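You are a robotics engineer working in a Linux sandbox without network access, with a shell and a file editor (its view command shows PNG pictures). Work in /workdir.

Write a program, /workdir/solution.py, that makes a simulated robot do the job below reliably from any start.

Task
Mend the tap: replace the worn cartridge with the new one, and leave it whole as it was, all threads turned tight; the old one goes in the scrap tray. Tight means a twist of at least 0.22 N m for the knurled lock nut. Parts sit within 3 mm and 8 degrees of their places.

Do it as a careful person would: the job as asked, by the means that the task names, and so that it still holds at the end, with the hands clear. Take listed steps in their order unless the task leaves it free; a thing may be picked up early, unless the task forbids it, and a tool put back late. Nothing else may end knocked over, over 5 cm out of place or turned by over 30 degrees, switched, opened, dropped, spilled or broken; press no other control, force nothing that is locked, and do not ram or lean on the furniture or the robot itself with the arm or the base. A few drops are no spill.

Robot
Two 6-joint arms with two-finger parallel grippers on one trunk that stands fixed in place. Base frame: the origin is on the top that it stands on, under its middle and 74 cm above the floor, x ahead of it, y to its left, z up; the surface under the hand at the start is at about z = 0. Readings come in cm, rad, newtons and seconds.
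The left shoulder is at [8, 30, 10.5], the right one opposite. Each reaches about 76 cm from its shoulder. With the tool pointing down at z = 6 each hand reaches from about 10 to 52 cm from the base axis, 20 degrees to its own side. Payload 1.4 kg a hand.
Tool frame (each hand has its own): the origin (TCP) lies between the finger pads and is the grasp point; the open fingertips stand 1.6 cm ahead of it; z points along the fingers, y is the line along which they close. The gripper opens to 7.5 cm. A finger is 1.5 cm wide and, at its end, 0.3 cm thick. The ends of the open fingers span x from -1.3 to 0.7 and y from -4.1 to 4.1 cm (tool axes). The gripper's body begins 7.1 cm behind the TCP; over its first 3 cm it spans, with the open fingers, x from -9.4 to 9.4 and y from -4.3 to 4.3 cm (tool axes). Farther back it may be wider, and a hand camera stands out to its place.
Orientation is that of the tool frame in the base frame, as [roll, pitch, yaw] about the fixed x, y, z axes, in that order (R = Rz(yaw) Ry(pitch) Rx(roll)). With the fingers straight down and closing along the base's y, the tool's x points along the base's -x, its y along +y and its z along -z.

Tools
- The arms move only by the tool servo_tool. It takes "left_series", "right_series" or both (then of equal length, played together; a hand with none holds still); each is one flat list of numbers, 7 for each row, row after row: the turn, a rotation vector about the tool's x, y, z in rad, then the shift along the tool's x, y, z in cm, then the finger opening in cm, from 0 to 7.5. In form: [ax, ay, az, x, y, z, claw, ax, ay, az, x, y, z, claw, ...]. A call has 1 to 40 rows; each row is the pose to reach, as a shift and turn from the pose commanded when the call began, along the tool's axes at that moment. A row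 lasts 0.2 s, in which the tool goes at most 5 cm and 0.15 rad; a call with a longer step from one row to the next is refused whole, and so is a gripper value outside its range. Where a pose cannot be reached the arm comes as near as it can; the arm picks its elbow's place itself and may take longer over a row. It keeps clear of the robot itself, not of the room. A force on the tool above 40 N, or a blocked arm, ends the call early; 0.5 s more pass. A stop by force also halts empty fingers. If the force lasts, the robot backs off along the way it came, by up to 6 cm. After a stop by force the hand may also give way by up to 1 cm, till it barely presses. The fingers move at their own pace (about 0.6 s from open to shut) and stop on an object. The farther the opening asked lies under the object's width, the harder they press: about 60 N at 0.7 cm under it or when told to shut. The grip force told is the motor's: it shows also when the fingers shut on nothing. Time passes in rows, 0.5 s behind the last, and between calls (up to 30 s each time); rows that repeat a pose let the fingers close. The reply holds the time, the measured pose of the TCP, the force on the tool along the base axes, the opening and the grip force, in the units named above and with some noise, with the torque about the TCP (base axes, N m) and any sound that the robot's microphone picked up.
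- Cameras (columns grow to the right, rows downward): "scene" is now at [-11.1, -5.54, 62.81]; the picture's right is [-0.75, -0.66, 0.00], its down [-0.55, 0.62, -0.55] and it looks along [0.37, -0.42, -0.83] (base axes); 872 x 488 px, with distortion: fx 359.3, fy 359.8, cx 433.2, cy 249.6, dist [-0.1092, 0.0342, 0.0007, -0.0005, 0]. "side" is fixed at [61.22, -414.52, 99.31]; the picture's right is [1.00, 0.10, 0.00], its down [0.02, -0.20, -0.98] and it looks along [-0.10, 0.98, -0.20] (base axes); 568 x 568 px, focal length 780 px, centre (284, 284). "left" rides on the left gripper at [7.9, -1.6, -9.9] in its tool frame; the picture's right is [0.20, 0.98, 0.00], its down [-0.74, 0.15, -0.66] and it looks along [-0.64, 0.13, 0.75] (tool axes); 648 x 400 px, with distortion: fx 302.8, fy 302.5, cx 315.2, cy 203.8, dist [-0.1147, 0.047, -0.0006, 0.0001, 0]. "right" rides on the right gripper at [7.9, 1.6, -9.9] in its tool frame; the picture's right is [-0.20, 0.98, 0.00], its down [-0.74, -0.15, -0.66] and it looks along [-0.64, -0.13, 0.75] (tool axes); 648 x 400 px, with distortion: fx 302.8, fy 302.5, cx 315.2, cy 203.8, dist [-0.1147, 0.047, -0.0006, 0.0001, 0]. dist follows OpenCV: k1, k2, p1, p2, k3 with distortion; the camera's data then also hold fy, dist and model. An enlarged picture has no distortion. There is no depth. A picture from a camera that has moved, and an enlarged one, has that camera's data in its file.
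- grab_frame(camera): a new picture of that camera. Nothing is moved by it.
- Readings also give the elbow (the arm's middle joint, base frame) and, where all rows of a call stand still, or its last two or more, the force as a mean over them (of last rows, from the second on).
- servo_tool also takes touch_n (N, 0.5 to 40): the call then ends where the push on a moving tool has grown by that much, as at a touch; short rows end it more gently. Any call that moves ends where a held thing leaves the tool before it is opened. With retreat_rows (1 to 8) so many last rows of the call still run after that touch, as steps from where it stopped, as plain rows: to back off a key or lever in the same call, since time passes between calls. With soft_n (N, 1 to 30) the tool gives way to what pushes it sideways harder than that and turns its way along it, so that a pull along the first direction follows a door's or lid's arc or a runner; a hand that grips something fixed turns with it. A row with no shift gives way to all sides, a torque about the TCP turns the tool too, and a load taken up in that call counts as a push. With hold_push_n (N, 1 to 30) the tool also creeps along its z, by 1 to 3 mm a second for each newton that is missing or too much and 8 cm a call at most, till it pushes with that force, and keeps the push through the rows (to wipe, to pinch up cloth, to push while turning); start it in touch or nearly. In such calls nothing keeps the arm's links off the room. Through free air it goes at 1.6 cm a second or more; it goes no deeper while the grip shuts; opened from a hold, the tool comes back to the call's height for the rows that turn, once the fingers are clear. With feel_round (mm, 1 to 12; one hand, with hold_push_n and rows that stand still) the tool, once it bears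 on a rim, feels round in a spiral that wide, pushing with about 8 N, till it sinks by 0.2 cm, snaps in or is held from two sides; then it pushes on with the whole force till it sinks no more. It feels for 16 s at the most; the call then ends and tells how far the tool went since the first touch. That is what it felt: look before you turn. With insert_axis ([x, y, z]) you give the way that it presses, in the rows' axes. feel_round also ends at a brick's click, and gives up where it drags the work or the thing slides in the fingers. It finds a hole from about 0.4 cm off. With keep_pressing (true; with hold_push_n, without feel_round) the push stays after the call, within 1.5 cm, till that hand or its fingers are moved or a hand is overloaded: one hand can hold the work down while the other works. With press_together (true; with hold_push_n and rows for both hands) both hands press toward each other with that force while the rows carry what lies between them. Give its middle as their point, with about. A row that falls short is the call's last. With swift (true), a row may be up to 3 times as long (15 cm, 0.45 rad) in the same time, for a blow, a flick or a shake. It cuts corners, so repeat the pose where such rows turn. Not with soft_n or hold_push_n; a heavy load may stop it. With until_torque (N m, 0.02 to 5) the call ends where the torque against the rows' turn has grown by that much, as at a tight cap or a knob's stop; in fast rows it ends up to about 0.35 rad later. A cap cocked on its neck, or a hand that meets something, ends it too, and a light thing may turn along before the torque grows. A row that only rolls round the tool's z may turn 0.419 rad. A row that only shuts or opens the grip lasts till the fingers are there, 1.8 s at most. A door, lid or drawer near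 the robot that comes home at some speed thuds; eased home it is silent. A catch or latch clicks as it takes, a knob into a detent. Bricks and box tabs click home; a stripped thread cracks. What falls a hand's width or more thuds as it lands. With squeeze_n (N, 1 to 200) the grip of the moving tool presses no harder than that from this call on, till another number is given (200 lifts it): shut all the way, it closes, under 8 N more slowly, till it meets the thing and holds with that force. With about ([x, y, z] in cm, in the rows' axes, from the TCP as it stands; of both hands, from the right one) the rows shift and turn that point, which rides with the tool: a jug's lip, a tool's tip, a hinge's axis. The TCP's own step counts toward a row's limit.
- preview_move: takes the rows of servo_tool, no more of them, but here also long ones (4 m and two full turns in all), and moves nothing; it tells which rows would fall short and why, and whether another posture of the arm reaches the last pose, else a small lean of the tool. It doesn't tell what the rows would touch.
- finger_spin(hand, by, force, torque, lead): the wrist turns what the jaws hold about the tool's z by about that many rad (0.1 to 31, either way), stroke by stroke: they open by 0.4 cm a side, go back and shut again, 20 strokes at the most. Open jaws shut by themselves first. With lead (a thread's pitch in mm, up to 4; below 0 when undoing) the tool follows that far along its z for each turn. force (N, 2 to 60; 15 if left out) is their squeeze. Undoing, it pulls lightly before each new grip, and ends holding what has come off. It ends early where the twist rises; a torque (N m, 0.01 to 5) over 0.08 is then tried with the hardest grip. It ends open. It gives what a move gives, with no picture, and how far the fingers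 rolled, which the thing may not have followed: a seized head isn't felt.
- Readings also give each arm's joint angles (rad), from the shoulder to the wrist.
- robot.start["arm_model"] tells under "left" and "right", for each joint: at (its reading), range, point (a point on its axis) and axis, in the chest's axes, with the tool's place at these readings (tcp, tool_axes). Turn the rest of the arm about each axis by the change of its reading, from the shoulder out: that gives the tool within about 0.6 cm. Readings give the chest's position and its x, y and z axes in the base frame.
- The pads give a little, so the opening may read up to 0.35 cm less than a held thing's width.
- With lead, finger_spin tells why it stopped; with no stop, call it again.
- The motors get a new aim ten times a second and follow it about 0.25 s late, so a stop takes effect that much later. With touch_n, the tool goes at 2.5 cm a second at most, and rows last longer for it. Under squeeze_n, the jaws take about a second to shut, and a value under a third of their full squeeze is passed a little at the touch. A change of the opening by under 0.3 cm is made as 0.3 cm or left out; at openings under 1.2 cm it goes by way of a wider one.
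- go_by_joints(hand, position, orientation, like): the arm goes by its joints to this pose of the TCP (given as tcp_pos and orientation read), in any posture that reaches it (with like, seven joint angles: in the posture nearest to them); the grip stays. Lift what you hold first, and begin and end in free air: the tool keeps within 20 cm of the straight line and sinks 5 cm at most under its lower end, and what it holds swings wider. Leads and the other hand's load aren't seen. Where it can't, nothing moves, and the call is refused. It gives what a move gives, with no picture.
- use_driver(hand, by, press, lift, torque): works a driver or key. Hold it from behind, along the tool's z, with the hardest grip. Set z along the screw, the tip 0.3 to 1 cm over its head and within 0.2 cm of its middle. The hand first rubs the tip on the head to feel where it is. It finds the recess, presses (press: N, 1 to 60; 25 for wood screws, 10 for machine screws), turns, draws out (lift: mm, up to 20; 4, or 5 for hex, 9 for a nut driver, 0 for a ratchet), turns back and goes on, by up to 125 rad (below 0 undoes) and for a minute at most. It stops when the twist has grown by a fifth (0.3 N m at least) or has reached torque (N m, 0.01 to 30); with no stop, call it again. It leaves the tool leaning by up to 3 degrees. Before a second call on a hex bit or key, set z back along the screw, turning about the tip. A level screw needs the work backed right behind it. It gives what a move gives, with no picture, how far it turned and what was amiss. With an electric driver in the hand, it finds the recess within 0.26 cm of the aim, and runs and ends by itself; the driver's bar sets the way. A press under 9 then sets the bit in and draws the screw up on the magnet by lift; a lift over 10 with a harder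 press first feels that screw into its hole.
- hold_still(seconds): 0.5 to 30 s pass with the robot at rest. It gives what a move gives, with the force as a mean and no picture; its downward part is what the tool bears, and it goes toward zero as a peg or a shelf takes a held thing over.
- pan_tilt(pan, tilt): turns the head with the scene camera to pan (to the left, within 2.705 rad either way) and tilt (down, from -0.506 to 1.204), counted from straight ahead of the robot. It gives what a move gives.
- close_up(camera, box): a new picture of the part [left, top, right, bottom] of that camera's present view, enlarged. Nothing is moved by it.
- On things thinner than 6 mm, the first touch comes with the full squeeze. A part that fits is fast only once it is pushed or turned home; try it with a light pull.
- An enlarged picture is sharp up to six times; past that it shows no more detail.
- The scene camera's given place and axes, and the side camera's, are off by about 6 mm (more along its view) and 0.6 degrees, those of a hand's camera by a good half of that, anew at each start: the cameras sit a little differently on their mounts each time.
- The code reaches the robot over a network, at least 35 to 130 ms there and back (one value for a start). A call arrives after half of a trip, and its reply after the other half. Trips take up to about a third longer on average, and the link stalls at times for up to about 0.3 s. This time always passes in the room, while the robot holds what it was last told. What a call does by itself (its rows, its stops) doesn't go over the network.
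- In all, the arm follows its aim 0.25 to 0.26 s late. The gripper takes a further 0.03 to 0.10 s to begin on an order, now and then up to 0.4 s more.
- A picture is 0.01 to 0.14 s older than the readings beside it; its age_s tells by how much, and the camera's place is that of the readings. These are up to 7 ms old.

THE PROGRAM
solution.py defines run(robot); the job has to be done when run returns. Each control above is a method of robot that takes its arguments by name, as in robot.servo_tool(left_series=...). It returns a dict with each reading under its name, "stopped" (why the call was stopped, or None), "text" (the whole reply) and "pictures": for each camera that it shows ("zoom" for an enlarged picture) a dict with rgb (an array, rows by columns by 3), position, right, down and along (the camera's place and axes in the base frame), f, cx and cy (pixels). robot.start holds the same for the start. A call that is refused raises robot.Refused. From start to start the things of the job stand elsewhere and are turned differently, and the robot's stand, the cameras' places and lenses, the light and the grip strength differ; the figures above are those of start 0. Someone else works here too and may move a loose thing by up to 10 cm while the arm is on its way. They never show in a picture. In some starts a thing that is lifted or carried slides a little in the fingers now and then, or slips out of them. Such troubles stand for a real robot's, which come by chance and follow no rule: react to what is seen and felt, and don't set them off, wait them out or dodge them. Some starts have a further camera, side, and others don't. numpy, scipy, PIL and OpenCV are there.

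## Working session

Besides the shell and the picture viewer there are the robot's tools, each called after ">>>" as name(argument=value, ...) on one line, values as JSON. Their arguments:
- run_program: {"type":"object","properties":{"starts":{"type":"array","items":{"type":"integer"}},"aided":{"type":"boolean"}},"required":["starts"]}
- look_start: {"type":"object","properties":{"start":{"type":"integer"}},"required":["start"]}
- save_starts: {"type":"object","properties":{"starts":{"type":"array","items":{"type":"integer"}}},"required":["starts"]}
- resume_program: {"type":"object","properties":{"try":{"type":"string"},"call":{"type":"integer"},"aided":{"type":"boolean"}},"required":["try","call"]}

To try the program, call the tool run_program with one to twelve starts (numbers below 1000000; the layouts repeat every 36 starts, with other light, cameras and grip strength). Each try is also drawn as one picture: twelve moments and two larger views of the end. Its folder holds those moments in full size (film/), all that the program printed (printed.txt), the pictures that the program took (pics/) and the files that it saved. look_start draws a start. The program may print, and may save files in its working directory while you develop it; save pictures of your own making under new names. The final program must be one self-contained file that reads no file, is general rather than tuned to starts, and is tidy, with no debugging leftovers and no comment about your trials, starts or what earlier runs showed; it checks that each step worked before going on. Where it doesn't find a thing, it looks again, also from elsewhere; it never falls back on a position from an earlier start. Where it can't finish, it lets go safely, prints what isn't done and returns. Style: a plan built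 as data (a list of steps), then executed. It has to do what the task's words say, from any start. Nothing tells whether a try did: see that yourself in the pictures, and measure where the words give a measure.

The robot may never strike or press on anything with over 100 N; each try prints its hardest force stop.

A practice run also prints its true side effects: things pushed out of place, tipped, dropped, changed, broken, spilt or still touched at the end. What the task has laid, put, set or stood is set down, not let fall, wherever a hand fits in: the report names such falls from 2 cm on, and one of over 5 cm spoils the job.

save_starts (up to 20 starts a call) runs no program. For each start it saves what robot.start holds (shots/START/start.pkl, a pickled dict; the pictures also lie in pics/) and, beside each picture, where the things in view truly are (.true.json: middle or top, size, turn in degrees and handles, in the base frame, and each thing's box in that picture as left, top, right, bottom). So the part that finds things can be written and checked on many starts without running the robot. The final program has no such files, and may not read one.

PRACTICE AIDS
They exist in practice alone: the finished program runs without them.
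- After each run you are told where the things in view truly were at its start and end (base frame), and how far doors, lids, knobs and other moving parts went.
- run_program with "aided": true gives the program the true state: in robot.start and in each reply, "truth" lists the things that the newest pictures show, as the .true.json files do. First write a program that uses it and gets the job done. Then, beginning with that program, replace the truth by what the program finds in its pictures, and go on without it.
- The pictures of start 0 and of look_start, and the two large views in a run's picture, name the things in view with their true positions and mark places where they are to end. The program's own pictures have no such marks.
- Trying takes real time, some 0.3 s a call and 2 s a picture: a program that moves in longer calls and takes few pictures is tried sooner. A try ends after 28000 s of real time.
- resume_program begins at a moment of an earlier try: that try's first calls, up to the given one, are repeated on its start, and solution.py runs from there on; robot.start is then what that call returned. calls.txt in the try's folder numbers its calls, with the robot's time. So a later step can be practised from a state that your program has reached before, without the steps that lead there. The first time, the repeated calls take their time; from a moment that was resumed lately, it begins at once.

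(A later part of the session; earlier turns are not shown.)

```bash
cd /workdir && cat src/c_see.py src/d_scene.py
```

```text
# ---------------------------------------------------------------- the tap's board

def board_outline(eye, spacing=0.3):
    """Points, tangents and outward directions along the board's silhouette, in the tap's frame."""
    a, b, low, high = BOARD
    corners = np.array([(a, b), (-a, b), (-a, -b), (a, -b), (a, b)])
    rows = []
    for p, q in zip(corners[:-1], corners[1:]):
        along = unit(q - p)
        out = np.array([along[1], -along[0]])
        z = low if (eye[:2] - p) @ out > 0 else high
        rows += [np.r_[p + t * (q - p), z, along, 0, out, 0]
                 for t in np.linspace(0.04, 0.96, int(np.abs(q - p).round().max() / spacing))]
    return np.split(np.array(rows), 3, axis=1)


def find_dots(shot, point, colour):
    """Centres of the red (colour 0) or blue (colour 2) spots that are as large as a dot at point."""
    image = shot.image
    excess = image[..., colour] - image[..., 1 - colour // 2]
    strength = excess / (2 * image[..., colour] - excess + 30)
    count, labels, stats, _ = cv2.connectedComponentsWithStats((strength > 0.36).astype(np.uint8))
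    area = shot.scale_at(point) ** 2
    centres = []
    for i in range(1, count):
        x, y, w, h, size = stats[i]
        corners = np.array([(x, y), (x + w, y + h)])
        if 0.1 * area < size < 1.3 * area and size > 0.5 * w * h and shot.within(corners, 3).all():
            box = np.s_[y - 2:y + h + 2, x - 2:x + w + 2]
            weight = np.clip(1.6 * excess[box] / np.median(excess[box][labels[box] == i]) - 0.4, 0, 1)
            moments = cv2.moments(weight.astype(np.float32))
            centres.append((x - 2 + moments["m10"] / moments["m00"], y - 2 + moments["m01"] / moments["m00"]))
    return np.array(centres).reshape(-1, 2)


def with_dots(marks, shot, pose, points, dots, reach):
    """Adds to marks (points, targets, normals, weights) the dots that lie within reach pixels of their points."""
    for point, found in zip(points, dots):
        gaps = np.linalg.norm(found - shot.project(pose @ point), axis=1)
        if len(gaps) and gaps.min() < reach:
            extra = [point] * 2, [found[gaps.argmin()]] * 2, np.eye(2), [30.0] * 2
            marks = [np.concatenate(pair) for pair in zip(marks, extra)]
    return marks


def board_marks(shot, warmth, pose, width):
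    """Pairs the board's outline with the edges between wood and bench."""
    points, tangents, _ = board_outline(pose.inv() @ shot.pose.p)
    pixels, normals = shot.normals(pose @ points, tangents @ pose.R.T)
    offsets, clear = nearest_edges(warmth, pixels, -normals, width, levels=(20, -6))
    return points, pixels - offsets[:, None] * normals, normals, clear * shot.within(pixels, 4)


def sight_board(shot, guess, spreads, reach):
    """Fits the tap's board and dots; guess may be reach cm off. Returns a Fit."""
    warmth = shot.image[..., 0] - shot.image[..., 2]
    dots = [find_dots(shot, guess @ point, colour) for point, colour in zip(BODY_DOTS, (0, 2))]
    points, _, out = board_outline(guess.inv() @ shot.pose.p, 0.8)
    steps = np.arange(-reach, reach + 0.01, 0.25)
    shifts = np.array([(x, y, 0) for x in steps for y in steps])[:, None]
    sign = np.clip(warmth / 15, -1, 1)
    trials = []
    for yaw in np.arange(-2, 3) * 0.015 * reach:
        turned = guess.nudged(np.r_[yaw * UP, 0, 0, 0])
        inner, outer = (shot.project(turned @ (points + d * out) + shifts) for d in (-0.35, 0.35))
        scores = (np.minimum(sample(sign, inner), -sample(sign, outer)).clip(0) * shot.within(inner)).sum(1)
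        trials.append((scores.max(), turned.shifted(shifts[scores.argmax(), 0])))
    pose = max(trials, key=lambda trial: trial[0])[1]
    for width in np.maximum(np.array([0.6, 0.3, 0.15, 0.1]) * shot.scale_at(pose.p), 1.2):
        marks = with_dots(board_marks(shot, warmth, pose, width), shot, pose, BODY_DOTS, dots, 3 * width)
        pose, information, miss = solve_pose(shot, pose, *marks, (guess, np.eye(3), spreads), width / 4)
    weights = marks[3] * (np.abs(miss) < 0.3 * width + 0.5)
    return Fit(pose, information, weights.sum() / 300)


# ---------------------------------------------------------------- the fingers

def sight_fingers(shot, opening):
    """Where the tool's frame lies, from its fingers' outline; shot is placed in the supposed frame."""
    rows = []
    for side in (-1, 1):
        corners = (FINGER_OUTLINE + [0, opening / 2, 0]) * [1, side, 1]
        for a, b, count in zip(corners[:-1], corners[1:], (12, 3, 6, 6, 10)):
            rows += [np.r_[a + t * (b - a), -side * unit(b - a)] for t in np.linspace(0.2, 0.8, count)]
    points, tangents = np.split(np.array(rows), 2, axis=1)
    pixels, normals = shot.normals(points, tangents)
    scale = shot.scale_at(np.zeros(3))
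    steps = np.arange(-0.9, 0.91, 0.04) * scale
    shifts = np.array([(x, y) for x in steps for y in steps])[:, None]
    light = np.minimum(shot.image.max(axis=2), 90)
    contrast = sample(light, pixels + shifts + 0.1 * scale * normals) - sample(light, pixels + shifts - 0.1 * scale * normals)
    pose = Pose(p=shot.pose.R[:, :2] @ shifts[contrast.sum(axis=1).argmax(), 0] / scale)
    for width in np.array([0.15, 0.08, 0.05]) * scale:
        pixels, normals = shot.normals(pose @ points, tangents @ pose.R.T)
        offsets, clear = nearest_edges(shot.image, pixels, normals, width)
        prior = Pose(), np.eye(3), [0.003] * 3 + [0.3] * 3
        pose, information, miss = solve_pose(shot, pose, points, pixels + offsets[:, None] * normals, normals,
                                             clear, prior, width / 4)
    return Fit(pose, information, np.mean(clear * (np.abs(miss) < 0.03 * scale)))


# ---------------------------------------------------------------- parts

def edge_field(shot, blur):
    """Per pixel, how much an edge there runs along or across, as the cosine and sine of twice its angle."""
    smooth = cv2.GaussianBlur(shot.image, (0, 0), 0.8)
    gx, gy = (cv2.Sobel(smooth, cv2.CV_32F, k, 1 - k) / 8 for k in (1, 0))
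    xx, yy, xy = (gx * gx).sum(axis=2), (gy * gy).sum(axis=2), (gx * gy).sum(axis=2)
    return cv2.GaussianBlur(np.dstack([xx - yy, 2 * xy]) / (xx + yy + 6.0 ** 2)[..., None], (0, 0), blur)


def in_view(shot, points, screens):
    """Which points lie in the picture and behind none of the screens (placed solids)."""
    shown = shot.within(shot.project(points), 3)
    for place, screen in screens:
        shown &= ~screen.hides(place.inv() @ points, place.inv() @ shot.pose.p)
    return shown


def seen_outline(shot, solid, pose, screens):
    points, tangents = solid.outline(pose.inv() @ shot.pose.p)
    shown = in_view(shot, pose @ points, screens)
    return points[shown], tangents[shown]


def right_colour(shot, part, pose, screens):
    points = pose @ part.filling
    shown = in_view(shot, points, screens)
    return np.sum(coloured(sample(shot.image, shot.project(points)), part.colour) & shown) > 0.2 * shown.sum()


def edge_scores(shot, field, pose, outline, shifts):
    """How well the outline follows edges, for each shift of the pose."""
    points, tangents = pose @ outline[0], outline[1] @ pose.R.T
    if len(points) < 10:
        return np.zeros(len(shifts))
    normals = shot.normals(points, tangents)[1]
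    doubled = np.c_[normals[:, 0] ** 2 - normals[:, 1] ** 2, 2 * normals[:, 0] * normals[:, 1]]
    return np.sum(sample(field, shot.project(points + shifts[:, None])) * doubled, axis=2).mean(axis=1)


def best_shift(shot, solid, pose, screens, axes, reach, depths):
    """The pose, shifted along two axes and in depth, at which the outline follows edges best."""
    steps = np.linspace(-reach, reach, 17)
    shifts = np.array([(a, b, depth) for a in steps for b in steps for depth in depths])
    shifts = shifts @ np.vstack([axes, unit(pose.p - shot.pose.p)])
    field = edge_field(shot, max(0.075 * reach * shot.scale_at(pose.p), 0.6))
    outline = [rows[::2] for rows in seen_outline(shot, solid, pose, screens)]
    return pose.shifted(shifts[edge_scores(shot, field, pose, outline, shifts).argmax()])


def refine(shot, part, pose, prior, screens, widths, solid=None):
    """Draws the part's outline onto the nearest edges; widths (cm) say how far these may be."""
    dots = [find_dots(shot, pose @ point, colour) for point, colour in zip(part.dots, (0, 2))]
    for width in np.maximum(np.array(widths) * shot.scale_at(pose.p), 0.9):
        points, tangents = seen_outline(shot, solid or part.solid, pose, screens)
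        if len(points) < 20:
            return Fit(pose, np.eye(6), 0.0)
        pixels, normals = shot.normals(pose @ points, tangents @ pose.R.T)
        offsets, clear = nearest_edges(shot.image, pixels, normals, width)
        marks = points, pixels + offsets[:, None] * normals, normals, clear
        marks = with_dots(marks, shot, pose, part.dots, dots, 5 * width)
        pose, information, miss = solve_pose(shot, pose, *marks, prior, width / 2)
    return Fit(pose, information, np.average(np.minimum(marks[3], 1) * (np.abs(miss) < width),
                                             weights=np.maximum(marks[3] / 3, 1)))


def likely_turns(shot, pose, screens):
    """The cartridge's pose, turned about its axis to where the edges of lugs and stem show best."""
    field = edge_field(shot, max(0.025 * shot.scale_at(pose.p), 0.6))
    turned = [pose @ upright(yaw) for yaw in np.radians(np.arange(-90, 90, 3))]
    outlines = [seen_outline(shot, CARTRIDGE_KEYS, p, screens + [(pose, CARTRIDGE_BODY)]) for p in turned]
    scores = np.array([edge_scores(shot, field, p, outline, np.zeros((1, 3)))[0] * len(outline[0])
                       for p, outline in zip(turned, outlines)])
    peaks = np.flatnonzero((scores >= np.roll(scores, 1)) & (scores >= np.roll(scores, -1)))
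    return [turned[i] for i in peaks[np.argsort(-scores[peaks])][:4]]


def fit_part(shot, part, guess, axes, spreads, screens, reach=0.6):
    """Fits a part near guess; spreads say how far it may turn about and shift along the axes."""
    solid = CARTRIDGE_BODY if part.keyed else part.solid
    free = min(spreads[3:]) > 0.5
    loosest = shot.pose.R.T[:2] if free else axes.T[np.argsort(spreads[3:])[1:]]
    pose = best_shift(shot, solid, guess, screens, loosest, reach, np.arange(-3, 4) * 0.4 if free else [0])
    fit = refine(shot, part, pose, (guess, axes, spreads), screens, (0.2, 0.12, 0.07, 0.04, 0.03), solid)
    return fit_keys(shot, part, fit, axes, spreads, screens)


def fit_keys(shot, part, fit, axes, spreads, screens):
    """Completes the fit of a cartridge's body by its turn."""
    if not part.keyed or fit.support < 0.3:
        return fit
    fits = [refine(shot, part, pose, (pose, axes, spreads), screens, (0.05, 0.03, 0.025))
            for pose in likely_turns(shot, fit.pose, screens)]
    return max(fits, key=lambda fit: fit.support)


def surroundings(part, pose, margin):
    """The corners of the space that a close-up of the part should show."""
    corners = corners_of((-1, 1), (-1, 1), (0, 1)) * [part.radius + margin, part.radius + margin, part.height]
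    return pose @ np.vstack([corners] + [(-5.5, 0, 3)] * (part is LEVER))


def close_up(robot, shot, points):
    """An enlarged picture of the part of shot, its camera's present view, that shows these points."""
    pixels = shot.project(points)
    low, high = pixels.min(axis=0), pixels.max(axis=0)
    half = shot.size / 2 * np.clip(np.max((high - low) / shot.size), 0.17, 0.98)
    middle = np.clip((low + high) / 2, half + 1, shot.size - half - 1)
    box = np.r_[middle - half, middle + half].round().tolist()
    return Shot(robot.close_up(camera=shot.camera, box=box)["pictures"]["zoom"], shot.gain).placed(shot.pose)


# ---------------------------------------------------------------- parts that lie any way up

EYES = sphere(200)


@functools.cache
def sketches(part):
    """For each of EYES, points (from the part's middle) and tangents spread along the outline seen from there."""
    rows = []
    for eye in EYES:
        points, tangents = part.solid.outline(part.middle + 20 * eye)
        apart = np.unique(np.round(points / 0.3), axis=0, return_index=True)[1]
        rows.append(np.c_[points - part.middle, tangents][np.resize(np.random.default_rng(0).permutation(apart), 56)])
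    return np.array(rows)


@functools.cache
def attitudes(part):
    """Rotations in which the part may lie, and how likely each is."""
    ups = [(up, 1.0) for up in flat_rests(part)]
    if part is LEVER:
        rows = [(rot(yaw * UP) @ turn_between(up, UP), weight) for up, weight in ups + [(up, 0.85) for up in sphere(50)]
                for yaw in np.radians(np.arange(0, 360, 7.5))]
    else:
        rows = [(turn_between(UP, axis), weight) for axis, weight in ups + [(axis, 0.85) for axis in sphere(350)]]
    return [np.array(column) for column in zip(*rows)]


def edge_maps(shot, wanted):
    """For each of eight directions, how near a wanted pixel with an edge of that direction is."""
    field = edge_field(shot, 0.5) * wanted[..., None]
    maps = [np.maximum(field @ np.float32(way[:2]), 0) ** 2 for way in circle(8)]
    maps = np.array([cv2.GaussianBlur(widened(strength, 2), (0, 0), 1.2) for strength in maps])
    return maps - 0.6 * maps.mean(axis=0)


def match_sketches(shot, part, maps, place):
    """The poses of the part, lying on about this point, whose outlines follow the edges best; with their scores."""
    turns, weights = attitudes(part)
    centres = place - (turns[:, 2] @ (part.corners - part.middle).T).min(axis=1)[:, None] * UP
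    eyes = np.einsum("oij,oi->oj", turns, unit(shot.pose.p - centres))
    rows, back = sketches(part)[np.argmax(eyes @ EYES.T, axis=1)], turns.transpose(0, 2, 1)
    pixels, normals = shot.normals(rows[..., :3] @ back + centres[:, None], rows[..., 3:] @ back)
    origin, pitch = shot.project(centres.mean(axis=0)), 0.22 * shot.scale_at(centres.mean(axis=0))
    half, slack = 40, 7
    steps = pitch * np.arange(-half - slack, half + slack + 1)
    grid = origin + np.stack(np.meshgrid(steps, steps), -1)
    patches = np.array([sample(strength, grid) for strength in maps]) * shot.within(grid)
    windows = sliding_window_view(patches, (2 * slack + 1,) * 2, axis=(1, 2))
    ways = np.round(np.arctan2(normals[..., 1], normals[..., 0]) * 8 / np.pi).astype(int) % 8
    cells = np.clip(np.round((pixels - origin) / pitch).astype(int), -half, half) + half
    scores = sum(windows[way, row, column] for way, column, row in zip(ways.T, *cells.T))
    best = scores.max(axis=(1, 2)) * weights * (1 - 0.02 * place[2])
    for i in np.argsort(-best)[:6]:
        shift = np.array(np.unravel_index(scores[i].argmax(), scores[i].shape))[::-1] - slack
        centre = shot.at_height(shot.project(centres[i]) + pitch * shift, centres[i, 2])[0]
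        yield best[i], Pose(turns[i], centre - turns[i] @ part.middle)


def likely_poses(shot, part, places, screens):
    """Poses in which the part may lie on one of the places, in groups by where they show; the likeliest first."""
    place, fingers = screens[0]
    free = widened(shot.covered([place @ piece for piece in fingers.pieces]), 3) == 0
    colour = free & (coloured(shot.image, part.colour) | ((shot.image.min(axis=2) > 120) & (part is NEW)))
    maps, off_colour = edge_maps(shot, widened(colour, 3) * free), np.float32(distance_transform_edt(~colour))
    pixels = shot.project(places + 1.5 * UP)
    near = shot.within(pixels) & (sample(off_colour, pixels) < [2 * shot.scale_at(place) for place in places])
    groups = []
    for _, pose in sorted((match for place in places[near] for match in match_sketches(shot, part, maps, place)),
                          key=lambda match: -match[0])[:300]:
        way = unit(pose @ part.middle - shot.pose.p)
        group = next((group for group in groups
                      if np.linalg.norm(np.cross(way, group[0] @ part.middle - shot.pose.p)) < 2.5), None)
        if group is None:
            if len(groups) < 5 and right_colour(shot, part, pose, screens):
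                groups.append([pose])
        elif len(group) < 8 and not any(alike(part, pose, other) for other in group):
            group.append(pose)
    return groups


def alike(part, a, b):
    turned = np.linalg.norm((a.R - b.R)[:, 0 if part is LEVER else 2:])
    return turned < 0.45 and np.linalg.norm(a @ part.middle - b @ part.middle) < 1.0


def fit_lying(shot, zoom, part, guess, screens):
    """Fits the part from a rough guess in shot, then in its close-up; what is mostly hidden gets little support."""
    spreads = [0.2] * 3 + [1] * 3
    pose = refine(shot, part, guess, (guess, np.eye(3), spreads), screens, (0.3, 0.18)).pose
    fit = refine(zoom, part, pose, (pose, np.eye(3), spreads), screens, (0.2, 0.12, 0.07, 0.04, 0.03))
    fit = fit_keys(zoom, part, fit, np.eye(3), spreads, screens)
    shown = in_view(zoom, fit.pose @ part.filling, screens).mean()
    return fit._replace(support=fit.support * min(0.3 + shown, 1) * right_colour(zoom, part, fit.pose, screens))


def agreed(part, first, second):
    """Those fits in two sightings that the other sighting bears out, with the support that both give."""
    for own, other in ((first, second), (second, first)):
        for fit in own.fits:
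            prior = fit.pose, np.eye(3), [0.001] * 3 + [0.5] * 3
            check = refine(other.shot, part, fit.pose, prior, other.screens, (0.3, 0.15, 0.08, 0.05))
            if np.linalg.norm(check.pose.p - fit.pose.p) < 1.2:
                yield fit._replace(support=np.sqrt(fit.support * check.support))


# ---------------------------------------------------------------- the bench, seen from above

CELL = 0.5
BENCH_GRID = np.stack(np.meshgrid(np.arange(-20, 70, CELL), np.arange(-80, 80, CELL), indexing="ij"), -1)
GROUND = np.dstack([BENCH_GRID, np.zeros(BENCH_GRID.shape[:2])])


def cell_of(points):
    index = np.round((np.asarray(points)[..., :2] - BENCH_GRID[0, 0]) / CELL).astype(int)
    return tuple(np.moveaxis(np.clip(index, 0, np.array(BENCH_GRID.shape[:2]) - 1), -1, 0))


def from_above(shot, mask, z=0.0):
    """The mask as it lies on the bench's grid at height z; 0 where the picture doesn't reach."""
    pixels = shot.project(GROUND + z * UP)
    return sample(mask.astype(np.float32), pixels) * shot.within(pixels)


def find_slab(shots, colour, half, z):
    """The place and turn at which a coloured rectangle fits the pictures best, with its score."""
    inner = np.max([from_above(s, coloured(s.image, colour), z) for s in shots], axis=0)
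    bench = np.max([from_above(s, coloured(s.image, "bench"), z) for s in shots], axis=0)
    steps = np.arange(-28, 29) * CELL
    around = np.stack(np.meshgrid(steps, steps, indexing="ij"), -1)
    best = 0.0, None
    for yaw in np.radians(np.arange(-90, 90, 5)):
        beyond = np.max(np.abs(around @ rot(yaw * UP)[:2, :2]) - half, axis=-1)
        body, rim = np.clip(0.5 - beyond / CELL, 0, 1), np.clip(1.5 - np.abs(beyond - 1.0) / CELL, 0, 1)
        body, rim = (np.float32(k / k.sum()) for k in (body, rim))
        fill = cv2.filter2D(inner, -1, body)
        score = np.sqrt(np.abs(fill)) * (fill + cv2.filter2D(bench - inner, -1, rim) - 2 * cv2.filter2D(bench, -1, body))
        peak = np.unravel_index(score.argmax(), score.shape)
        if score[peak] > best[0]:
            best = score[peak], upright(yaw, GROUND[peak])
    return best[1], best[0]


def find_tap(shot):
    """The tap's frame: origin on the bench under its axis, y toward the red dot. None if not seen."""
    guess, score = find_slab([shot], "wood", BOARD[:2], 0.5)
    if score < 0.2:
        return None
    askew, reach = (1e-4, 1.0) if shot.camera == "scene" else (0.07, 2.5)
    fit = sight_board(shot, guess, [askew, askew, 0.1, 2, 2, 25 * askew], reach)
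    around = corners_of((-0.25, 0, 0.25), (-0.25, 0, 0.25), [0])
    red, blue = (sample(shot.image[..., 0] - shot.image[..., 2], shot.project(fit.pose @ (dot + around))).mean()
                 for dot in BODY_DOTS)
    if fit.support < 0.2 or abs(red - blue) < 25:
        return None
    level = Pose(turn_between(fit.pose.R[:, 2], UP), shot.pose.p) @ fit.pose.shifted(-shot.pose.p)
    return upright(level.yaw + np.pi * (red < blue), level.p * [1, 1, 0])


def find_tray(shots):
    pose, score = find_slab(shots, "red", TRAY[:2] + 0.6, TRAY[2] / 2)
    return pose if score > 0.5 else None


def blue_things(shot):
    """Places on the bench of blue things as large as a cartridge's body, the likeliest first."""
    count, labels, stats, centres = cv2.connectedComponentsWithStats(coloured(shot.image, "blue").astype(np.uint8))
    bench, found = coloured(shot.image, "bench"), []
    for i in range(1, count):
        place = shot.at_height(centres[i], 1.7)[0]
        area = stats[i, 4] / shot.scale_at(place) ** 2
        if 2.5 < area < 22 and 0 < place[0] < 60 and abs(place[1]) < 65:
            on_bench = sample(bench.astype(np.float32), shot.project(place * [1, 1, 0] + circle(24, 4))).mean()
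            if on_bench > 0.2:
                found.append((on_bench * min(area, 9), place * [1, 1, 0]))
    return [place for _, place in sorted(found, key=lambda f: -f[0])]


def block_round(points):
    """The smaller of the upright box and the upright cylinder that enclose the points; a thin post gets a margin."""
    flat, top = np.float32(points[:, :2]), points[:, 2].max()
    middle, size, angle = cv2.minAreaRect(flat)
    centre, radius = cv2.minEnclosingCircle(flat)
    if np.ptp(points[:, 2]) > 3 * radius:
        return Block(upright(0, (*centre, 0)), (0, 0), radius + 0.8, top)
    if np.pi * radius ** 2 < np.prod(size):
        return Block(upright(0, (*centre, 0)), (0, 0), radius, top)
    return Block(upright(np.radians(angle), (*middle, 0)), np.array(size) / 2, 0, top)


def block_corners(block, margin):
    feet = corners_of((-1, 1), (-1, 1), [0]) * [*block.half, 0]
    rims = np.vstack([circle(8, block.rounding + margin, z) for z in (0, block.top + margin / 2)])
    return block.place @ (feet[:, None] + rims).reshape(-1, 3)


def gaps(points, block):
    """For each point: the level distance from the block (below 0 inside it) and the height over its top."""
    x, y = np.moveaxis(np.abs((points[..., :2] - block.place.p[:2]) @ block.place.R[:2, :2]) - block.half, -1, 0)
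    return signed_distance(x, y) - block.rounding, points[..., 2] - block.top


def signed_distance(a, b):
    """The distance from the quadrant in which both a and b are below 0."""
    return np.hypot(np.maximum(a, 0), np.maximum(b, 0)) + np.minimum(np.maximum(a, b), 0)


def clearance(points, blocks):
    """The least gap between the blocks and each set of points."""
    return functools.reduce(np.minimum, (signed_distance(*gaps(points, block)).min(axis=-1) for block in blocks))


class Bench:
    """Which cells have shown bare, which lie under or behind known things, and which show something unknown."""

    def __init__(self):
        self.bare, self.shaded, self.strange = np.zeros((3, *BENCH_GRID.shape[:2]), bool)

    def note(self, shot, blocks, pieces, reach):
        """Takes in a picture, up to reach cm from its camera; the blocks and the convex pieces are known."""
        known = shot.covered([block_corners(block, 1.8) for block in blocks])
        unknown = ~(coloured(shot.image, "benchlike") | known | (widened(shot.covered(pieces), 8) > 0))
        near = np.linalg.norm(BENCH_GRID - shot.pose.p[:2], axis=-1) < reach
        seen = near & (from_above(shot, coloured(shot.image, "bench")) > 0.5)
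        under = np.any([gaps(GROUND, block)[0] < 1.8 for block in blocks], axis=0)
        if not self.shaded.any():
            self.shaded |= near & (from_above(shot, known) > 0.5)
        self.bare |= seen
        self.shaded |= under
        self.strange &= ~(seen | under)
        self.strange |= binary_opening(near & (from_above(shot, unknown) > 0.5), np.ones((2, 2)))

    def room(self):
        """For each cell, how far it is from where something unknown may stand; below 0 within that."""
        known = binary_closing(self.bare | self.shaded, np.ones((3, 3))) & ~self.strange
        return (distance_transform_edt(known) - distance_transform_edt(~known)) * CELL

    def clearance(self, points):
        """The least gap between each set of points and what is unknown, which is taken to be low at its edge."""
        return (self.room()[cell_of(points)] + np.maximum(points[..., 2] - 6, 0) / 1.7).min(axis=-1)

    def newcomers(self):
        """Places of small things that have turned up where the bench was bare."""
        count, _, stats, centres = cv2.connectedComponentsWithStats(np.uint8(self.strange & self.bare))
        return [np.r_[BENCH_GRID[0, 0] + CELL * centres[i, ::-1], 0] for i in range(1, count)
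                if 2 < stats[i, 4] * CELL ** 2 < 120]


# ---------------------------------------------------------------- ways to hold a part and to lay it down

SIDE_COST, HEAD_COST = 8, 16


@functools.cache
def rests(part):
    """Directions in the part's frame that may point up when it is let go, and what each leaves to be done."""
    def tipped(ways, degrees, cost):
        return np.c_[np.sin(np.radians(degrees)) * ways + np.cos(np.radians(degrees)) * UP, np.full(len(ways), cost)]

    rows = [[(*UP, 0)]] + [tipped(circle(20), degrees, degrees / 7) for degrees in (6, 12, 18)]
    if part is RING:
        rows += [np.multiply(row, [1, 1, -1, 1]) for row in rows]
    rows += [tipped(side_rests(part), degrees, SIDE_COST + cost) for degrees, cost in ((80, 0.6), (85, 0), (90, 0.4), (95, 2))]
    rows = np.vstack(rows + [[(*head_rest(part), HEAD_COST)]])
    return rows[:, :3], rows[:, 3]


def slant_cost(z_slope, y_slope):
    """What it costs that the tool leans, given the upward shares of its z and y axes."""
    lean = np.arccos(np.clip(-z_slope, -1, 1))
    return 1.2 * lean + 30 * np.maximum(lean - 1.0, 0) + 3 * np.abs(y_slope)


def rest_costs(part, turns, places):
    """For each pose of the tool in the part's frame and each rest: the cost of letting go in that way."""
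    ups, costs = rests(part)
    points = hand_points(part.opening)
    slopes = np.float32(ups @ turns)
    lowest = functools.reduce(np.minimum, (slopes @ point for point in np.float32(points[ConvexHull(points).vertices])))
    dip = (part.corners @ ups.T).min(axis=0) + 0.1 - lowest - places @ ups.T
    return costs + 12 * np.maximum(dip, 0) + slant_cost(slopes[..., 2], slopes[..., 1])


@functools.cache
def grips_of(part):
    """Poses of the tool in the part's frame (rotations, positions), and how far each is from the straight grip."""
    depth, spare = part.grip - part.pinch[2], max(np.ptp(part.waist) / 2 - 0.45, 0)
    yaws, pitches, heights, depths = (column.ravel() for column in np.meshgrid(
        np.radians(np.arange(0, 360, 6)), np.radians(np.arange(-180, 180, 4)),
        np.unique([-spare, 0, spare]), np.unique([depth, max(depth, 1.25)])))
    turns = Rotation.from_euler("ZY", np.c_[yaws, np.pi + pitches]).as_matrix()
    places = part.pinch + heights[:, None] * UP - depths[:, None] * turns[:, :, 2]
    awkward = 0.5 * np.abs(heights) + 2 * (depths - depth) + 0.1 * np.abs(pitches)
    costs = np.concatenate([rest_costs(part, *rows).min(axis=1)
                            for rows in zip(np.array_split(turns, 20), np.array_split(places, 20))])
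    return turns, places, costs + awkward + 3 * (awkward > 1e-6)


@functools.cache
def fitting_grip(part, index):
    """This one of the part's grips, or None if the fingers would meet the rest of the part on their way round its waist."""
    turns, places, _ = grips_of(part)
    grip = Pose(turns[index], places[index])
    points = grip.inv() @ part.solid.edges[::3, :3]
    points = np.vstack([points + shift for shift in ((0.25, 0, -0.25), (-0.25, 0, -0.25))])
    if not any(fingers_solid(opening).inside(points).any() for opening in (part.width + 0.2, part.opening)):
        return grip


def settled(part, pose, surface):
    """The pose into which the part tips when it is let go on a surface at this height."""
    ups, corners = flat_rests(part), pose @ part.corners
    pivot = corners[corners[:, 2].argmin()]
    pose = Pose(turn_between(pose.R @ ups[np.argmax(ups @ pose.R[2])], UP), pivot) @ pose.shifted(-pivot)
    return pose.shifted((surface - (pose @ part.corners)[:, 2].min()) * UP)
```

```bash
cd /workdir && cat src/e_hand.py src/f_work.py
```

```text
# ---------------------------------------------------------------- the arm

JOINTS = [0, 1, 3, 4, 5, 6]


class Chain:
    """The arm's kinematics in terms of the motors' readings."""

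    def __init__(self, model, chest):
        self.zero = np.array(model["at"])[JOINTS]
        self.low, self.high = (np.array(model["range"])[JOINTS] + [0.025, -0.025]).T
        self.points = np.array(model["point"])[JOINTS] + chest
        self.axes = unit(np.array(model["axis"])[JOINTS])
        self.tool = Pose(Rotation.from_matrix(np.transpose(model["tool_axes"])).as_matrix(), model["tcp"] + chest)

    def links(self, q):
        """The tool's pose, and the joints' places and axes."""
        link, points, axes = Pose(), [], []
        for point, axis, angle in zip(self.points, self.axes, q - self.zero):
            points.append(link @ point)
            axes.append(link.R @ axis)
            turn = rot(axis * angle)
            link = link @ Pose(turn, point - turn @ point)
        return link @ self.tool, np.array(points), np.array(axes)

    def forward(self, q):
        """The tool's pose and the Jacobian of its twist."""
        tool, points, axes = self.links(q)
        return tool, np.c_[axes, np.cross(axes, tool.p - points)].T

    def inverse(self, pose, q, offsets):
        """Readings that bring the tool to pose; at a joint's limit the tool leans instead."""
        weights = np.array([2, 2, 2, 1, 1, 1.0])
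        for _ in range(25):
            tool, jacobian = self.forward(q + offsets)
            jacobian, miss = weights[:, None] * jacobian, weights * tool.twist_to(pose)
            step = np.linalg.lstsq(jacobian, miss, rcond=None)[0]
            free = ~(((q >= self.high) & (step > 0)) | ((q <= self.low) & (step < 0)))
            step = np.linalg.lstsq(jacobian * free, miss, rcond=None)[0]
            size = np.abs(step).max()
            q = np.clip(q + step * min(1.0, 0.4 / max(size, 1e-9)), self.low, self.high)
            if size < 1e-3:
                break
        return q


class Hand:
    """One arm with its camera. Poses are true ones: the errors of the readings are calibrated away."""

    def __init__(self, robot, side):
        self.robot, self.side = robot, side
        self.chain = Chain(robot.start["arm_model"][side], np.array(robot.start["chest position"]))
        self.heard = ""
        self.take_readings(robot.start)
        self.aim = self.chain.forward(self.q)[0]
        self.opening = 7.5
        self.offsets, self.foot, self.fix = np.zeros(6), np.zeros(3), Pose()
        self.mount = self.aim.inv() @ Shot(robot.start["pictures"][side]).pose
        self.mount_seen = self.gain = None
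        self.views = []

    def take_readings(self, reply):
        """Keeps a reply's readings; the coarse joint angles are refined by the tool's pose."""
        q = np.array(reply[self.side + "_joint angles"])[JOINTS]
        read = Pose(Rotation.from_euler("xyz", reply[self.side + "_orientation"]).as_matrix(),
                    reply[self.side + "_tcp_pos"])
        tool, jacobian = self.chain.forward(q)
        self.q = q + np.linalg.lstsq(jacobian, tool.twist_to(read), rcond=None)[0]
        self.twist = reply[self.side + "_ft_torque"][2]
        self.width = reply[self.side + "_gripper_width"]
        self.heard += str(reply.get("heard", ""))

    def modelled(self, q):
        return self.chain.forward(q + self.offsets)[0].shifted(self.foot)

    @property
    def tool(self):
        return self.fix @ self.modelled(self.q)

    def polar(self, point):
        """Bearing and distance of a point from the arm's foot."""
        x, y = point[:2] - self.chain.points[0, :2] - self.foot[:2]
        return np.arctan2(y, x), np.hypot(x, y)

    def at_polar(self, bearing, distance, z):
        return np.r_[self.chain.points[0, :2] + self.foot[:2] + distance * rot(bearing * UP)[:2, 0], z]

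    def pieces(self):
        """Convex bodies that enclose the arm and its gripper."""
        joints = self.chain.links(self.q + self.offsets)[1] + self.foot
        joints[0, 2] = 0
        links = [np.vstack([a + 7.5 * sphere(24), b + 7.5 * sphere(24)]) for a, b in zip(joints, joints[1:])]
        return links + [self.tool @ (hand_points(self.width)[:, None] + 2 * sphere(8)).reshape(-1, 3)]

    def joints_for(self, pose, near=None):
        if near is None:
            bearing = self.polar(pose.p)[0]
            near = np.array([bearing, 0.2, 1.9, 1.2, 1.57, np.clip(wrap(bearing - pose.yaw), -2, 2)])
        return self.chain.inverse((self.fix.inv() @ pose).shifted(-self.foot), near, self.offsets)

    def reaches(self, pose, lean=0.01):
        miss = (self.fix @ self.modelled(self.joints_for(pose))).twist_to(pose)
        return np.linalg.norm(miss[:3]) < lean and np.linalg.norm(miss[3:]) < 0.3

    # Seeing

    def look(self):
        picture = self.robot.grab_frame(camera=self.side)["pictures"][self.side]
        if self.gain is None:
            self.gain = white_balance(Shot(picture))
        return Shot(picture, self.gain, self.side).placed(self.tool @ self.mount)

    def fingers(self):
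        return self.tool, fingers_solid(self.width)

    def find_mount(self):
        """Measures where the camera sits against the open fingers."""
        tips = self.tool @ [(x, y, z) for x, z in ((1, 2.2), (-1, -1.5)) for y in (-5, 5)]
        fit = sight_fingers(close_up(self.robot, self.look(), tips).placed(self.mount), self.width)
        if fit.support < 0.5:
            return False
        self.mount_seen = self.mount, fit
        self.mount = fit.pose.inv() @ self.mount
        return True

    def sight_tap(self, shot, tap, reach=1.0):
        """Corrects the hand's pose by the tap's board in a fresh picture. Returns that picture, or None."""
        fit = sight_board(shot, tap, [0.03 * reach] * 3 + [0.7 * reach] * 3, reach)
        if fit.support < 0.3:
            return None
        camera = tap @ fit.pose.inv() @ shot.pose
        carry = np.eye(6)
        carry[3:, :3] = np.cross(np.eye(3), camera.p - tap.p).T
        spread = carry @ np.linalg.inv(fit.information) @ carry.T + np.diag([0.002] * 3 + [0.04] * 3) ** 2
        if all(np.abs(q - self.q).max() > 0.08 for q, _, _ in self.views) and len(self.views) < 12:
            self.views.append((self.q, camera, np.linalg.inv(np.linalg.cholesky(spread))))
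            self.calibrate()
        self.fix = camera @ self.mount.inv() @ self.modelled(self.q).inv()
        return shot.placed(camera)

    def calibrate(self):
        """Fits the joints' offsets, the arm's foot and the camera's mount to the views of the tap."""
        given, fingers = self.mount_seen
        trust = np.linalg.cholesky(fingers.information).T

        def misses(x):
            self.offsets, self.foot = x[:6], x[6:9]
            self.mount = fingers.pose.nudged(x[9:]).inv() @ given
            rows = [weight @ (self.modelled(q) @ self.mount).twist_to(camera) for q, camera, weight in self.views]
            return np.concatenate(rows + [x[:6] / [0.03, 0.015, 0.015, 0.06, 0.06, 0.06], x[6:9] / [1, 1, 0.4],
                                          trust @ x[9:]])

        misses(least_squares(misses, np.r_[self.offsets, self.foot, np.zeros(6)], loss="soft_l1", f_scale=2,
                             x_scale="jac", max_nfev=15).x)

    # Moving

    def follow(self, poses, opening=None, step=2.5, turn=0.12, hold=1, **options):
        """Goes through the poses, by at most step cm and turn rad a row. Returns the last reply."""
        self.opening = self.opening if opening is None else opening
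        q, aims = self.joints_for(poses[0], self.q), [self.aim]
        for pose in poses:
            q = self.joints_for(pose, q)
            aims.append(self.chain.forward(q)[0])
        legs = [a.twist_to(b) for a, b in zip(aims, aims[1:])]
        costs = [max(np.linalg.norm(leg[:3]) / turn, np.linalg.norm(leg[3:]) / step, 1e-6) for leg in legs]
        marks = np.r_[0, np.cumsum(costs)]
        shares = np.ones(int(np.ceil(marks[-1])) + (marks[-1] > 1.5))
        shares[[0, -1]] = 0.5
        stations = np.interp(np.cumsum(shares) / shares.sum() * marks[-1], marks, np.arange(len(marks)))
        stations = np.minimum(stations, len(legs) - 1e-9)
        rows = [aims[int(s)].nudged(legs[int(s)] * (s % 1)) for s in stations] + [aims[-1]] * hold
        return self.play(rows, [self.opening] * len(rows), **options)

    def play(self, aims, openings, **options):
        """Sends poses, given as readings, as rows; a stop or a shortfall ends them early."""
        while True:
            count = next((i for i, aim in enumerate(aims[:40]) if (self.aim.inv() @ aim).R.trace() < -0.9),
                         min(len(aims), 40))
            rows = [self.aim.inv() @ aim for aim in aims[:count]]
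            series = [np.r_[rotvec(row.R), row.p, opening] for row, opening in zip(rows, openings)]
            reply = self.robot.servo_tool(**{self.side + "_series": np.ravel(series).tolist()}, **options)
            self.take_readings(reply)
            if reply["stopped"] or any("out of reach" in key for key in reply):
                self.rebase()
                return reply
            self.aim, aims, openings = aims[count - 1], aims[count:], openings[count:]
            if not aims:
                return reply

    def rebase(self):
        """Counts the next move from where the tool is."""
        self.aim = self.chain.forward(self.q)[0]

    def take_up_lag(self):
        """Lets the next move make up for most of what the tool trails its aim by."""
        lag = self.aim.twist_to(self.chain.forward(self.q)[0])
        self.aim = self.aim.nudged(0.7 * lag * np.repeat([np.linalg.norm(lag[:3]) > 0.018, 1], 3))

    def go(self, pose, **options):
        return self.follow([pose], **options)

    def set_opening(self, opening, **options):
        self.opening = opening
        return self.play([self.aim] * 2, [opening] * 2, **options)


# ---------------------------------------------------------------- what is known of the workplace

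REACH = 46
LOOKOUT_HEIGHT = 16.2
STANDING = [0.02, 0.02, 0.3, 2, 2, 1]
LYING = [0.15, 0.15, 0.2, 1, 1, 1]
IN_FINGERS = [0.015, 0.1, 0.3, 0.5, 0.05, 0.5]
ON_TAP = [0.06, 0.06, 0.2, 0.2, 0.15, 0.4]


class Trouble(Exception):
    """A step didn't work; it may be tried again."""


class Workplace:
    """Where everything is, and the choices that follow from that. Each part is fitted, loose, lost or held."""

    def __init__(self, robot):
        self.robot = robot
        self.hands = [Hand(robot, side) for side in ("right", "left")]
        self.has_head = "head pan, tilt" in robot.start
        self.hand = self.fitter = self.tap = self.tray = None
        self.fitted = {part: part.seat for part in (WORN, NUT, RING, DOME, LEVER)}      # heights on the tap
        self.loose = {}                                                                 # poses
        self.lost = {}                                                                  # last known places
        self.held = self.in_hand = None
        self.bench = Bench()
        self.failed_grasps = []

    # The parts' whereabouts

    def on_axis(self, height):
        return self.tap.shifted(height * UP)

    def held_pose(self):
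        return self.hand.tool @ self.in_hand

    def placed(self, but=None):
        poses = {part: self.on_axis(height) for part, height in self.fitted.items()} | self.loose
        return {part: pose for part, pose in poses.items() if part is not but}

    def forget(self, part):
        for record in (self.fitted, self.loose, self.lost):
            record.pop(part, None)
        if self.held is part:
            self.held = None

    def hold(self, part):
        self.in_hand = self.hand.tool.inv() @ self.placed()[part]
        self.forget(part)
        self.held = part

    def lay(self, part, pose):
        if part is RING and pose.tilt > np.pi / 2:
            pose = pose @ Pose(rot((np.pi, 0, 0)), part.height * UP)
        self.forget(part)
        self.loose[part] = upright(pose.yaw, pose.p) if pose.tilt < 0.12 else pose

    def lose(self, part):
        pose = self.held_pose() if self.held is part else self.placed()[part]
        self.forget(part)
        self.lost[part] = pose @ part.middle * [1, 1, 0]

    def stands_free(self, part, taker):
        """Whether the part stands upright on the bench, apart from other things and within the taker's reach."""
        pose = self.loose.get(part)
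        return (pose is not None and pose.tilt < 0.01 and taker.polar(pose.p)[1] < REACH
                and clearance(pose @ part.corners, self.blocks(but=part)) > 0.6)

    def in_tray(self, part):
        return part in self.loose and np.all(np.abs(self.tray.inv() @ self.loose[part] @ part.middle) < TRAY + [-1.5, -1.5, 2])

    # What is in the way

    def blocks(self, but=None):
        """The known things on the bench, as upright blocks."""
        blocks = [Block(self.tap @ Pose(p=(x, 0, 0)), *shape) for x, *shape in TAP_BLOCKS]
        if self.tray:
            a, b, top = TRAY - [0.25, 0.25, 0]
            blocks.append(Block(self.tray, (a, b), 0, TRAY_FLOOR))
            blocks += [Block(self.tray @ Pose(p=(x, y, 0)), (a - abs(x), b - abs(y)), 0.3, top)
                       for x, y in ((a, 0), (-a, 0), (0, b), (0, -b))]
        return blocks + [block_round(pose @ piece) for part, pose in self.placed(but).items() for piece in part.solid.pieces]

    def robot_blocks(self):
        """The head's pole, the arms' feet and the idle hand."""
        posts = [(0, 0)] + [hand.chain.points[0, :2] for hand in self.hands]
        return ([Block(upright(0, (*post, 0)), (2, 2), 3.5, 40) for post in posts]
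                + [Block(upright(hand.tool.yaw, hand.tool.p), (9, 4), 2, 40) for hand in self.hands if hand is not self.hand])

    def screens(self, part):
        """The placed solids that may hide the part from the hand's camera, the fingers first."""
        return [self.hand.fingers(), (self.tap, TAP_BODY)] + [(pose, other.solid) for other, pose in self.placed(part).items()]

    def note(self, shot):
        """Enters a fresh picture in the bench's map."""
        own = next((hand for hand in self.hands if hand.side == shot.camera), None)
        pieces = [piece for hand in self.hands if hand is not own for piece in hand.pieces()]
        carried = ([own.fingers()] if own else []) + ([(self.held_pose(), self.held.solid)] if self.held else [])
        pieces += [place @ piece for place, solid in carried for piece in solid.pieces]
        self.bench.note(shot, self.blocks(), pieces, 30 if own else np.inf)

    # Choosing hands and views

    def nearer_hand(self, point):
        return min(self.hands, key=lambda hand: hand.polar(point)[1])

    def hand_for(self, point, preferred):
        return preferred if preferred.polar(point)[1] < REACH else self.nearer_hand(point)

    def view_yaw(self):
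        """The tool's yaw at which its camera sees the tap's board broadside."""
        bearing = self.hand.polar(self.tap.p)[0]
        return bearing + 0.9 * wrap(self.tap.yaw - bearing, np.pi)

    def lookouts(self, place):
        """Poses of the tool from which its camera sees the place, from different sides."""
        hand = self.hand
        for yaw in hand.polar(place)[0] + np.array([0.6, -0.6, 0, 1.3, -1.3]):
            for back in (3, 0, 6, -3, 9, 13, 17):
                view = pointing_down(yaw, place * [1, 1, 0] + rot(yaw * UP) @ (-back, 0, LOOKOUT_HEIGHT))
                points = view @ hand_points(7.5)
                if (14 < hand.polar(view.p)[1] < 33 and clearance(points, self.robot_blocks()) > 0
                        and self.bench.clearance(points) > 0 and hand.reaches(view, lean=0.2)):
                    yield view
                    break

    def places_near(self, around, reach):
        """Points near a place on which a part may have come to rest: on the bench, and up the things on it."""
        ground = GROUND[::5, ::5][(np.linalg.norm(BENCH_GRID - around[:2], axis=-1) < reach)[::5, ::5]]
        ground = ground[self.bench.room()[cell_of(ground)] > -4]
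        tops = np.max([block.top * (gaps(ground, block)[0] < 2) for block in self.blocks()], axis=0)
        return np.array([point + z * UP for point, top in zip(ground, tops) for z in np.arange(0, top + 0.1, 1.8)]).reshape(-1, 3)

    def plausibility(self, part, pose):
        """How likely it is that the part has come to rest so: flat on the bench, or else low down against something."""
        points = pose @ part.filling
        apart = 1 - np.mean(np.any([solid.inside(place.inv() @ points) for place, solid in self.screens(part)[1:]], axis=0))
        if abs((pose @ part.corners)[:, 2].min()) < 1.3 and np.max(flat_rests(part) @ pose.R[2]) > np.cos(0.2):
            return apart
        propped = clearance(points, self.blocks(but=part)) < 1.2
        return apart * (0.92 - 0.015 * points[:, 2].mean()) * (1 if propped else 0.75)

    # Choosing grips

    @staticmethod
    def grasp_at(part, pose, yaw):
        return pointing_down(yaw, pose.p + part.grip * UP)

    def tool_for(self, pose, yaw):
        """The tool's pose that puts the held part at pose; of its like turns, the one nearest to yaw."""
        spare = wrap(yaw - (pose @ self.in_hand.inv()).yaw)
        spare = 0.0 if self.held is LEVER else spare - wrap(spare, np.pi) if self.held.keyed else spare
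        return pose @ upright(spare) @ self.in_hand.inv()

    def held_straight(self):
        """Whether the held part sits in the fingers so that it can be fitted."""
        part, (x, _, z) = self.held, self.in_hand.p
        turn = wrap(self.tool_for(self.tap, self.view_yaw()).yaw - self.view_yaw())
        return (-self.in_hand.R[2, 2] > np.cos(0.13) and abs(x) < 0.65 and -0.4 < z - part.grip < 0.8
                and not (part is LEVER and abs(turn) > 0.6))

    def grasps(self, part, pose, yaw):
        """The tool's rotations, positions and yaws for all grips of the part at pose, and their costs on a bare bench.

        A grip is cheap if it is near the yaw, leans little, and lets the part be stood up and fitted."""
        turns, places, costs = grips_of(part)
        turns, places = pose.R @ turns, pose @ places
        yaws = np.arctan2(-turns[:, 0, 1], turns[:, 1, 1])
        lowest = (turns[:, 2] @ hand_points(part.opening).T).min(axis=1) + places[:, 2]
        costs = (costs + slant_cost(turns[:, 2, 2], turns[:, 2, 1]) + 0.3 * np.abs(wrap(yaws - yaw))
                 + 25 * np.maximum(min((pose @ part.corners)[:, 2].min(), 0.3) + 0.1 - lowest, 0))
        if pose.tilt < 0.5:
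            turn = wrap(self.tap.yaw + yaws - pose.yaw - self.view_yaw(), np.pi if part.keyed else 2 * np.pi)
            costs += np.abs(turn) * {LEVER: 3, NEW: 1.5, DOME: 1.5, RING: 0.5}.get(part, 0)
        return turns, places, yaws, costs

    def best_grasp(self, part):
        """The tool's pose for the loose part: a cheap grip that is clear of other things and hasn't just failed."""
        hand, pose = self.hand, self.loose[part]
        turns, places, yaws, costs = self.grasps(part, pose, hand.tool.yaw)
        swivels = np.abs(wrap(yaws - hand.polar(pose.p)[0]))
        costs += 0.15 * swivels + 99 * (swivels > 2)
        for failed in self.failed_grasps:
            costs += 4 * ((np.linalg.norm(places - failed.p, axis=1) < 1.5) & (np.sum(turns * failed.R, axis=(1, 2)) > 2.85))
        near, own = np.argsort(costs)[:3000], hand_points(part.least_opening)
        sight_line = np.linspace(0.2, 0.8, 7)[:, None] * (hand.mount.p - 2 * UP)
        points, sight_line = (local @ turns[near].transpose(0, 2, 1) + places[near, None]
                              for local in (np.vstack([own, own - 3 * UP]), sight_line))
        blocks = self.blocks(but=part) + self.robot_blocks()
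        gap = clearance(points, blocks)
        costs = (costs[near] + 25 * np.maximum(0.25 - gap, 0) + 2 * np.maximum(1.5 - gap, 0)
                 + 2 * (clearance(sight_line, blocks) < 0) + np.clip(1.5 - self.bench.clearance(points), 0, 4))
        for grip in filter(None, (fitting_grip(part, i) for i in near[np.argsort(costs)[:np.sum(costs < 50)]])):
            if hand.reaches(pose @ grip, lean=0.06):
                return pose @ grip
        raise Trouble(f"the fingers can't get at the {part.name}")

    def opening_for(self, part, grasp):
        """How wide the fingers may be at this grasp."""
        roomy = clearance(grasp @ hand_points(part.opening), self.blocks(but=part)) > 0.7
        return part.opening if roomy else part.least_opening

    # Choosing where to let go

    def letting_go(self):
        """The tool's poses for laying the held part on the origin and for taking it up from there."""
        part, grip = self.held, self.in_hand.inv()
        pose = Pose(turn_between(rests(part)[0][rest_costs(part, grip.R[None], grip.p[None]).argmin()], UP))
        pose = upright(-(pose @ grip).yaw) @ pose
        pose = pose.shifted(-np.r_[(pose @ part.pinch)[:2], (pose @ part.corners)[:, 2].min()])
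        lying = settled(part, pose, 0)
        regrip = next(filter(None, (fitting_grip(part, i) for i in np.argsort(self.grasps(part, lying, 0)[3]))))
        return pose @ grip, lying @ regrip

    def room_at(self, spots):
        """For each spot (an upright pose), the least gap that is left round the held part and the hand."""
        tools = self.letting_go()
        turns, places = np.array([spot.R.T for spot in spots]), np.array([spot.p for spot in spots])[:, None]
        part = tools[0] @ self.in_hand @ self.held.filling[:40]
        part = np.vstack([part, tools[0] @ self.in_hand @ self.held.corners]) @ turns + places
        hand = np.vstack([tool @ hand_points(self.held.opening) for tool in tools]) @ turns + places
        blocks = [block for block in self.blocks() if block.top > places[0, 0, 2] + 0.3]
        return np.min([clearance(part, blocks) - 0.5, self.bench.clearance(part) - 0.3,
                       clearance(hand, blocks + self.robot_blocks()), self.bench.clearance(hand) + 0.5], axis=0)

    def best_spot(self, ground, costs):
        """Of the points of ground, with their costs, the roomiest and handiest for the held part; as an upright pose."""
        hand, tools = self.hand, self.letting_go()
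        bearings, distances = np.reshape([hand.polar(point) for point in ground], (-1, 2)).T
        costs = costs + 1.5 * np.maximum(distances - 33, 0)
        order, swivels = np.argsort(costs), np.arange(-1.8, 1.81, 0.3)
        for near in (order[i:i + 250] for i in range(0, len(order), 250)):
            spots = [upright(bearings[i] + swivel, ground[i]) for i in near for swivel in swivels]
            room = self.room_at(spots)
            for i in np.argsort((costs[near, None] + 2 * np.abs(swivels)).ravel() + 5 * np.maximum(3.5 - room, 0)):
                if room[i] > 0.9 and all(hand.reaches(spots[i] @ tool, lean=0.05) for tool in tools):
                    return spots[i]
        raise Trouble(f"there is no room for the {self.held.name}")

    def spot_aside(self, taker):
        """A spot on the bench near the tap, within the taker's reach; if need be, room is left for handing over."""
        ground = GROUND[::3, ::3].reshape(-1, 3)
        ground = ground[(self.bench.room()[cell_of(ground)] > 2.5) & (clearance(ground[:, None], self.blocks()) > 2.5)]
        distances = {hand: np.array([hand.polar(point)[1] for point in ground]) for hand in self.hands}
        costs = np.linalg.norm(ground - self.tap.p, axis=1) + 1.5 * np.maximum(distances[taker] - 36, 0)
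        if not self.held.keyed and any(pose and taker.polar(pose.p)[1] > REACH - 1 for pose in (self.tray, self.loose.get(NEW))):
            costs += 3 * np.clip(REACH + 2 - np.max(list(distances.values()), axis=0), 0, 8)
        if (self.letting_go()[0] @ self.in_hand).tilt > 0.5:
            taker = self.hand
        fine = np.all([(distances[hand] > 17) & (distances[hand] < REACH - 3) for hand in (self.hand, taker)], axis=0)
        return self.best_spot(ground[fine], costs[fine])

    def spot_in_tray(self):
        offsets = corners_of((-2, -1, 0, 1, 2), (-1, 0, 1), [TRAY_FLOOR])
        return self.best_spot(self.tray @ offsets, 2 * np.linalg.norm(offsets, axis=1))
```

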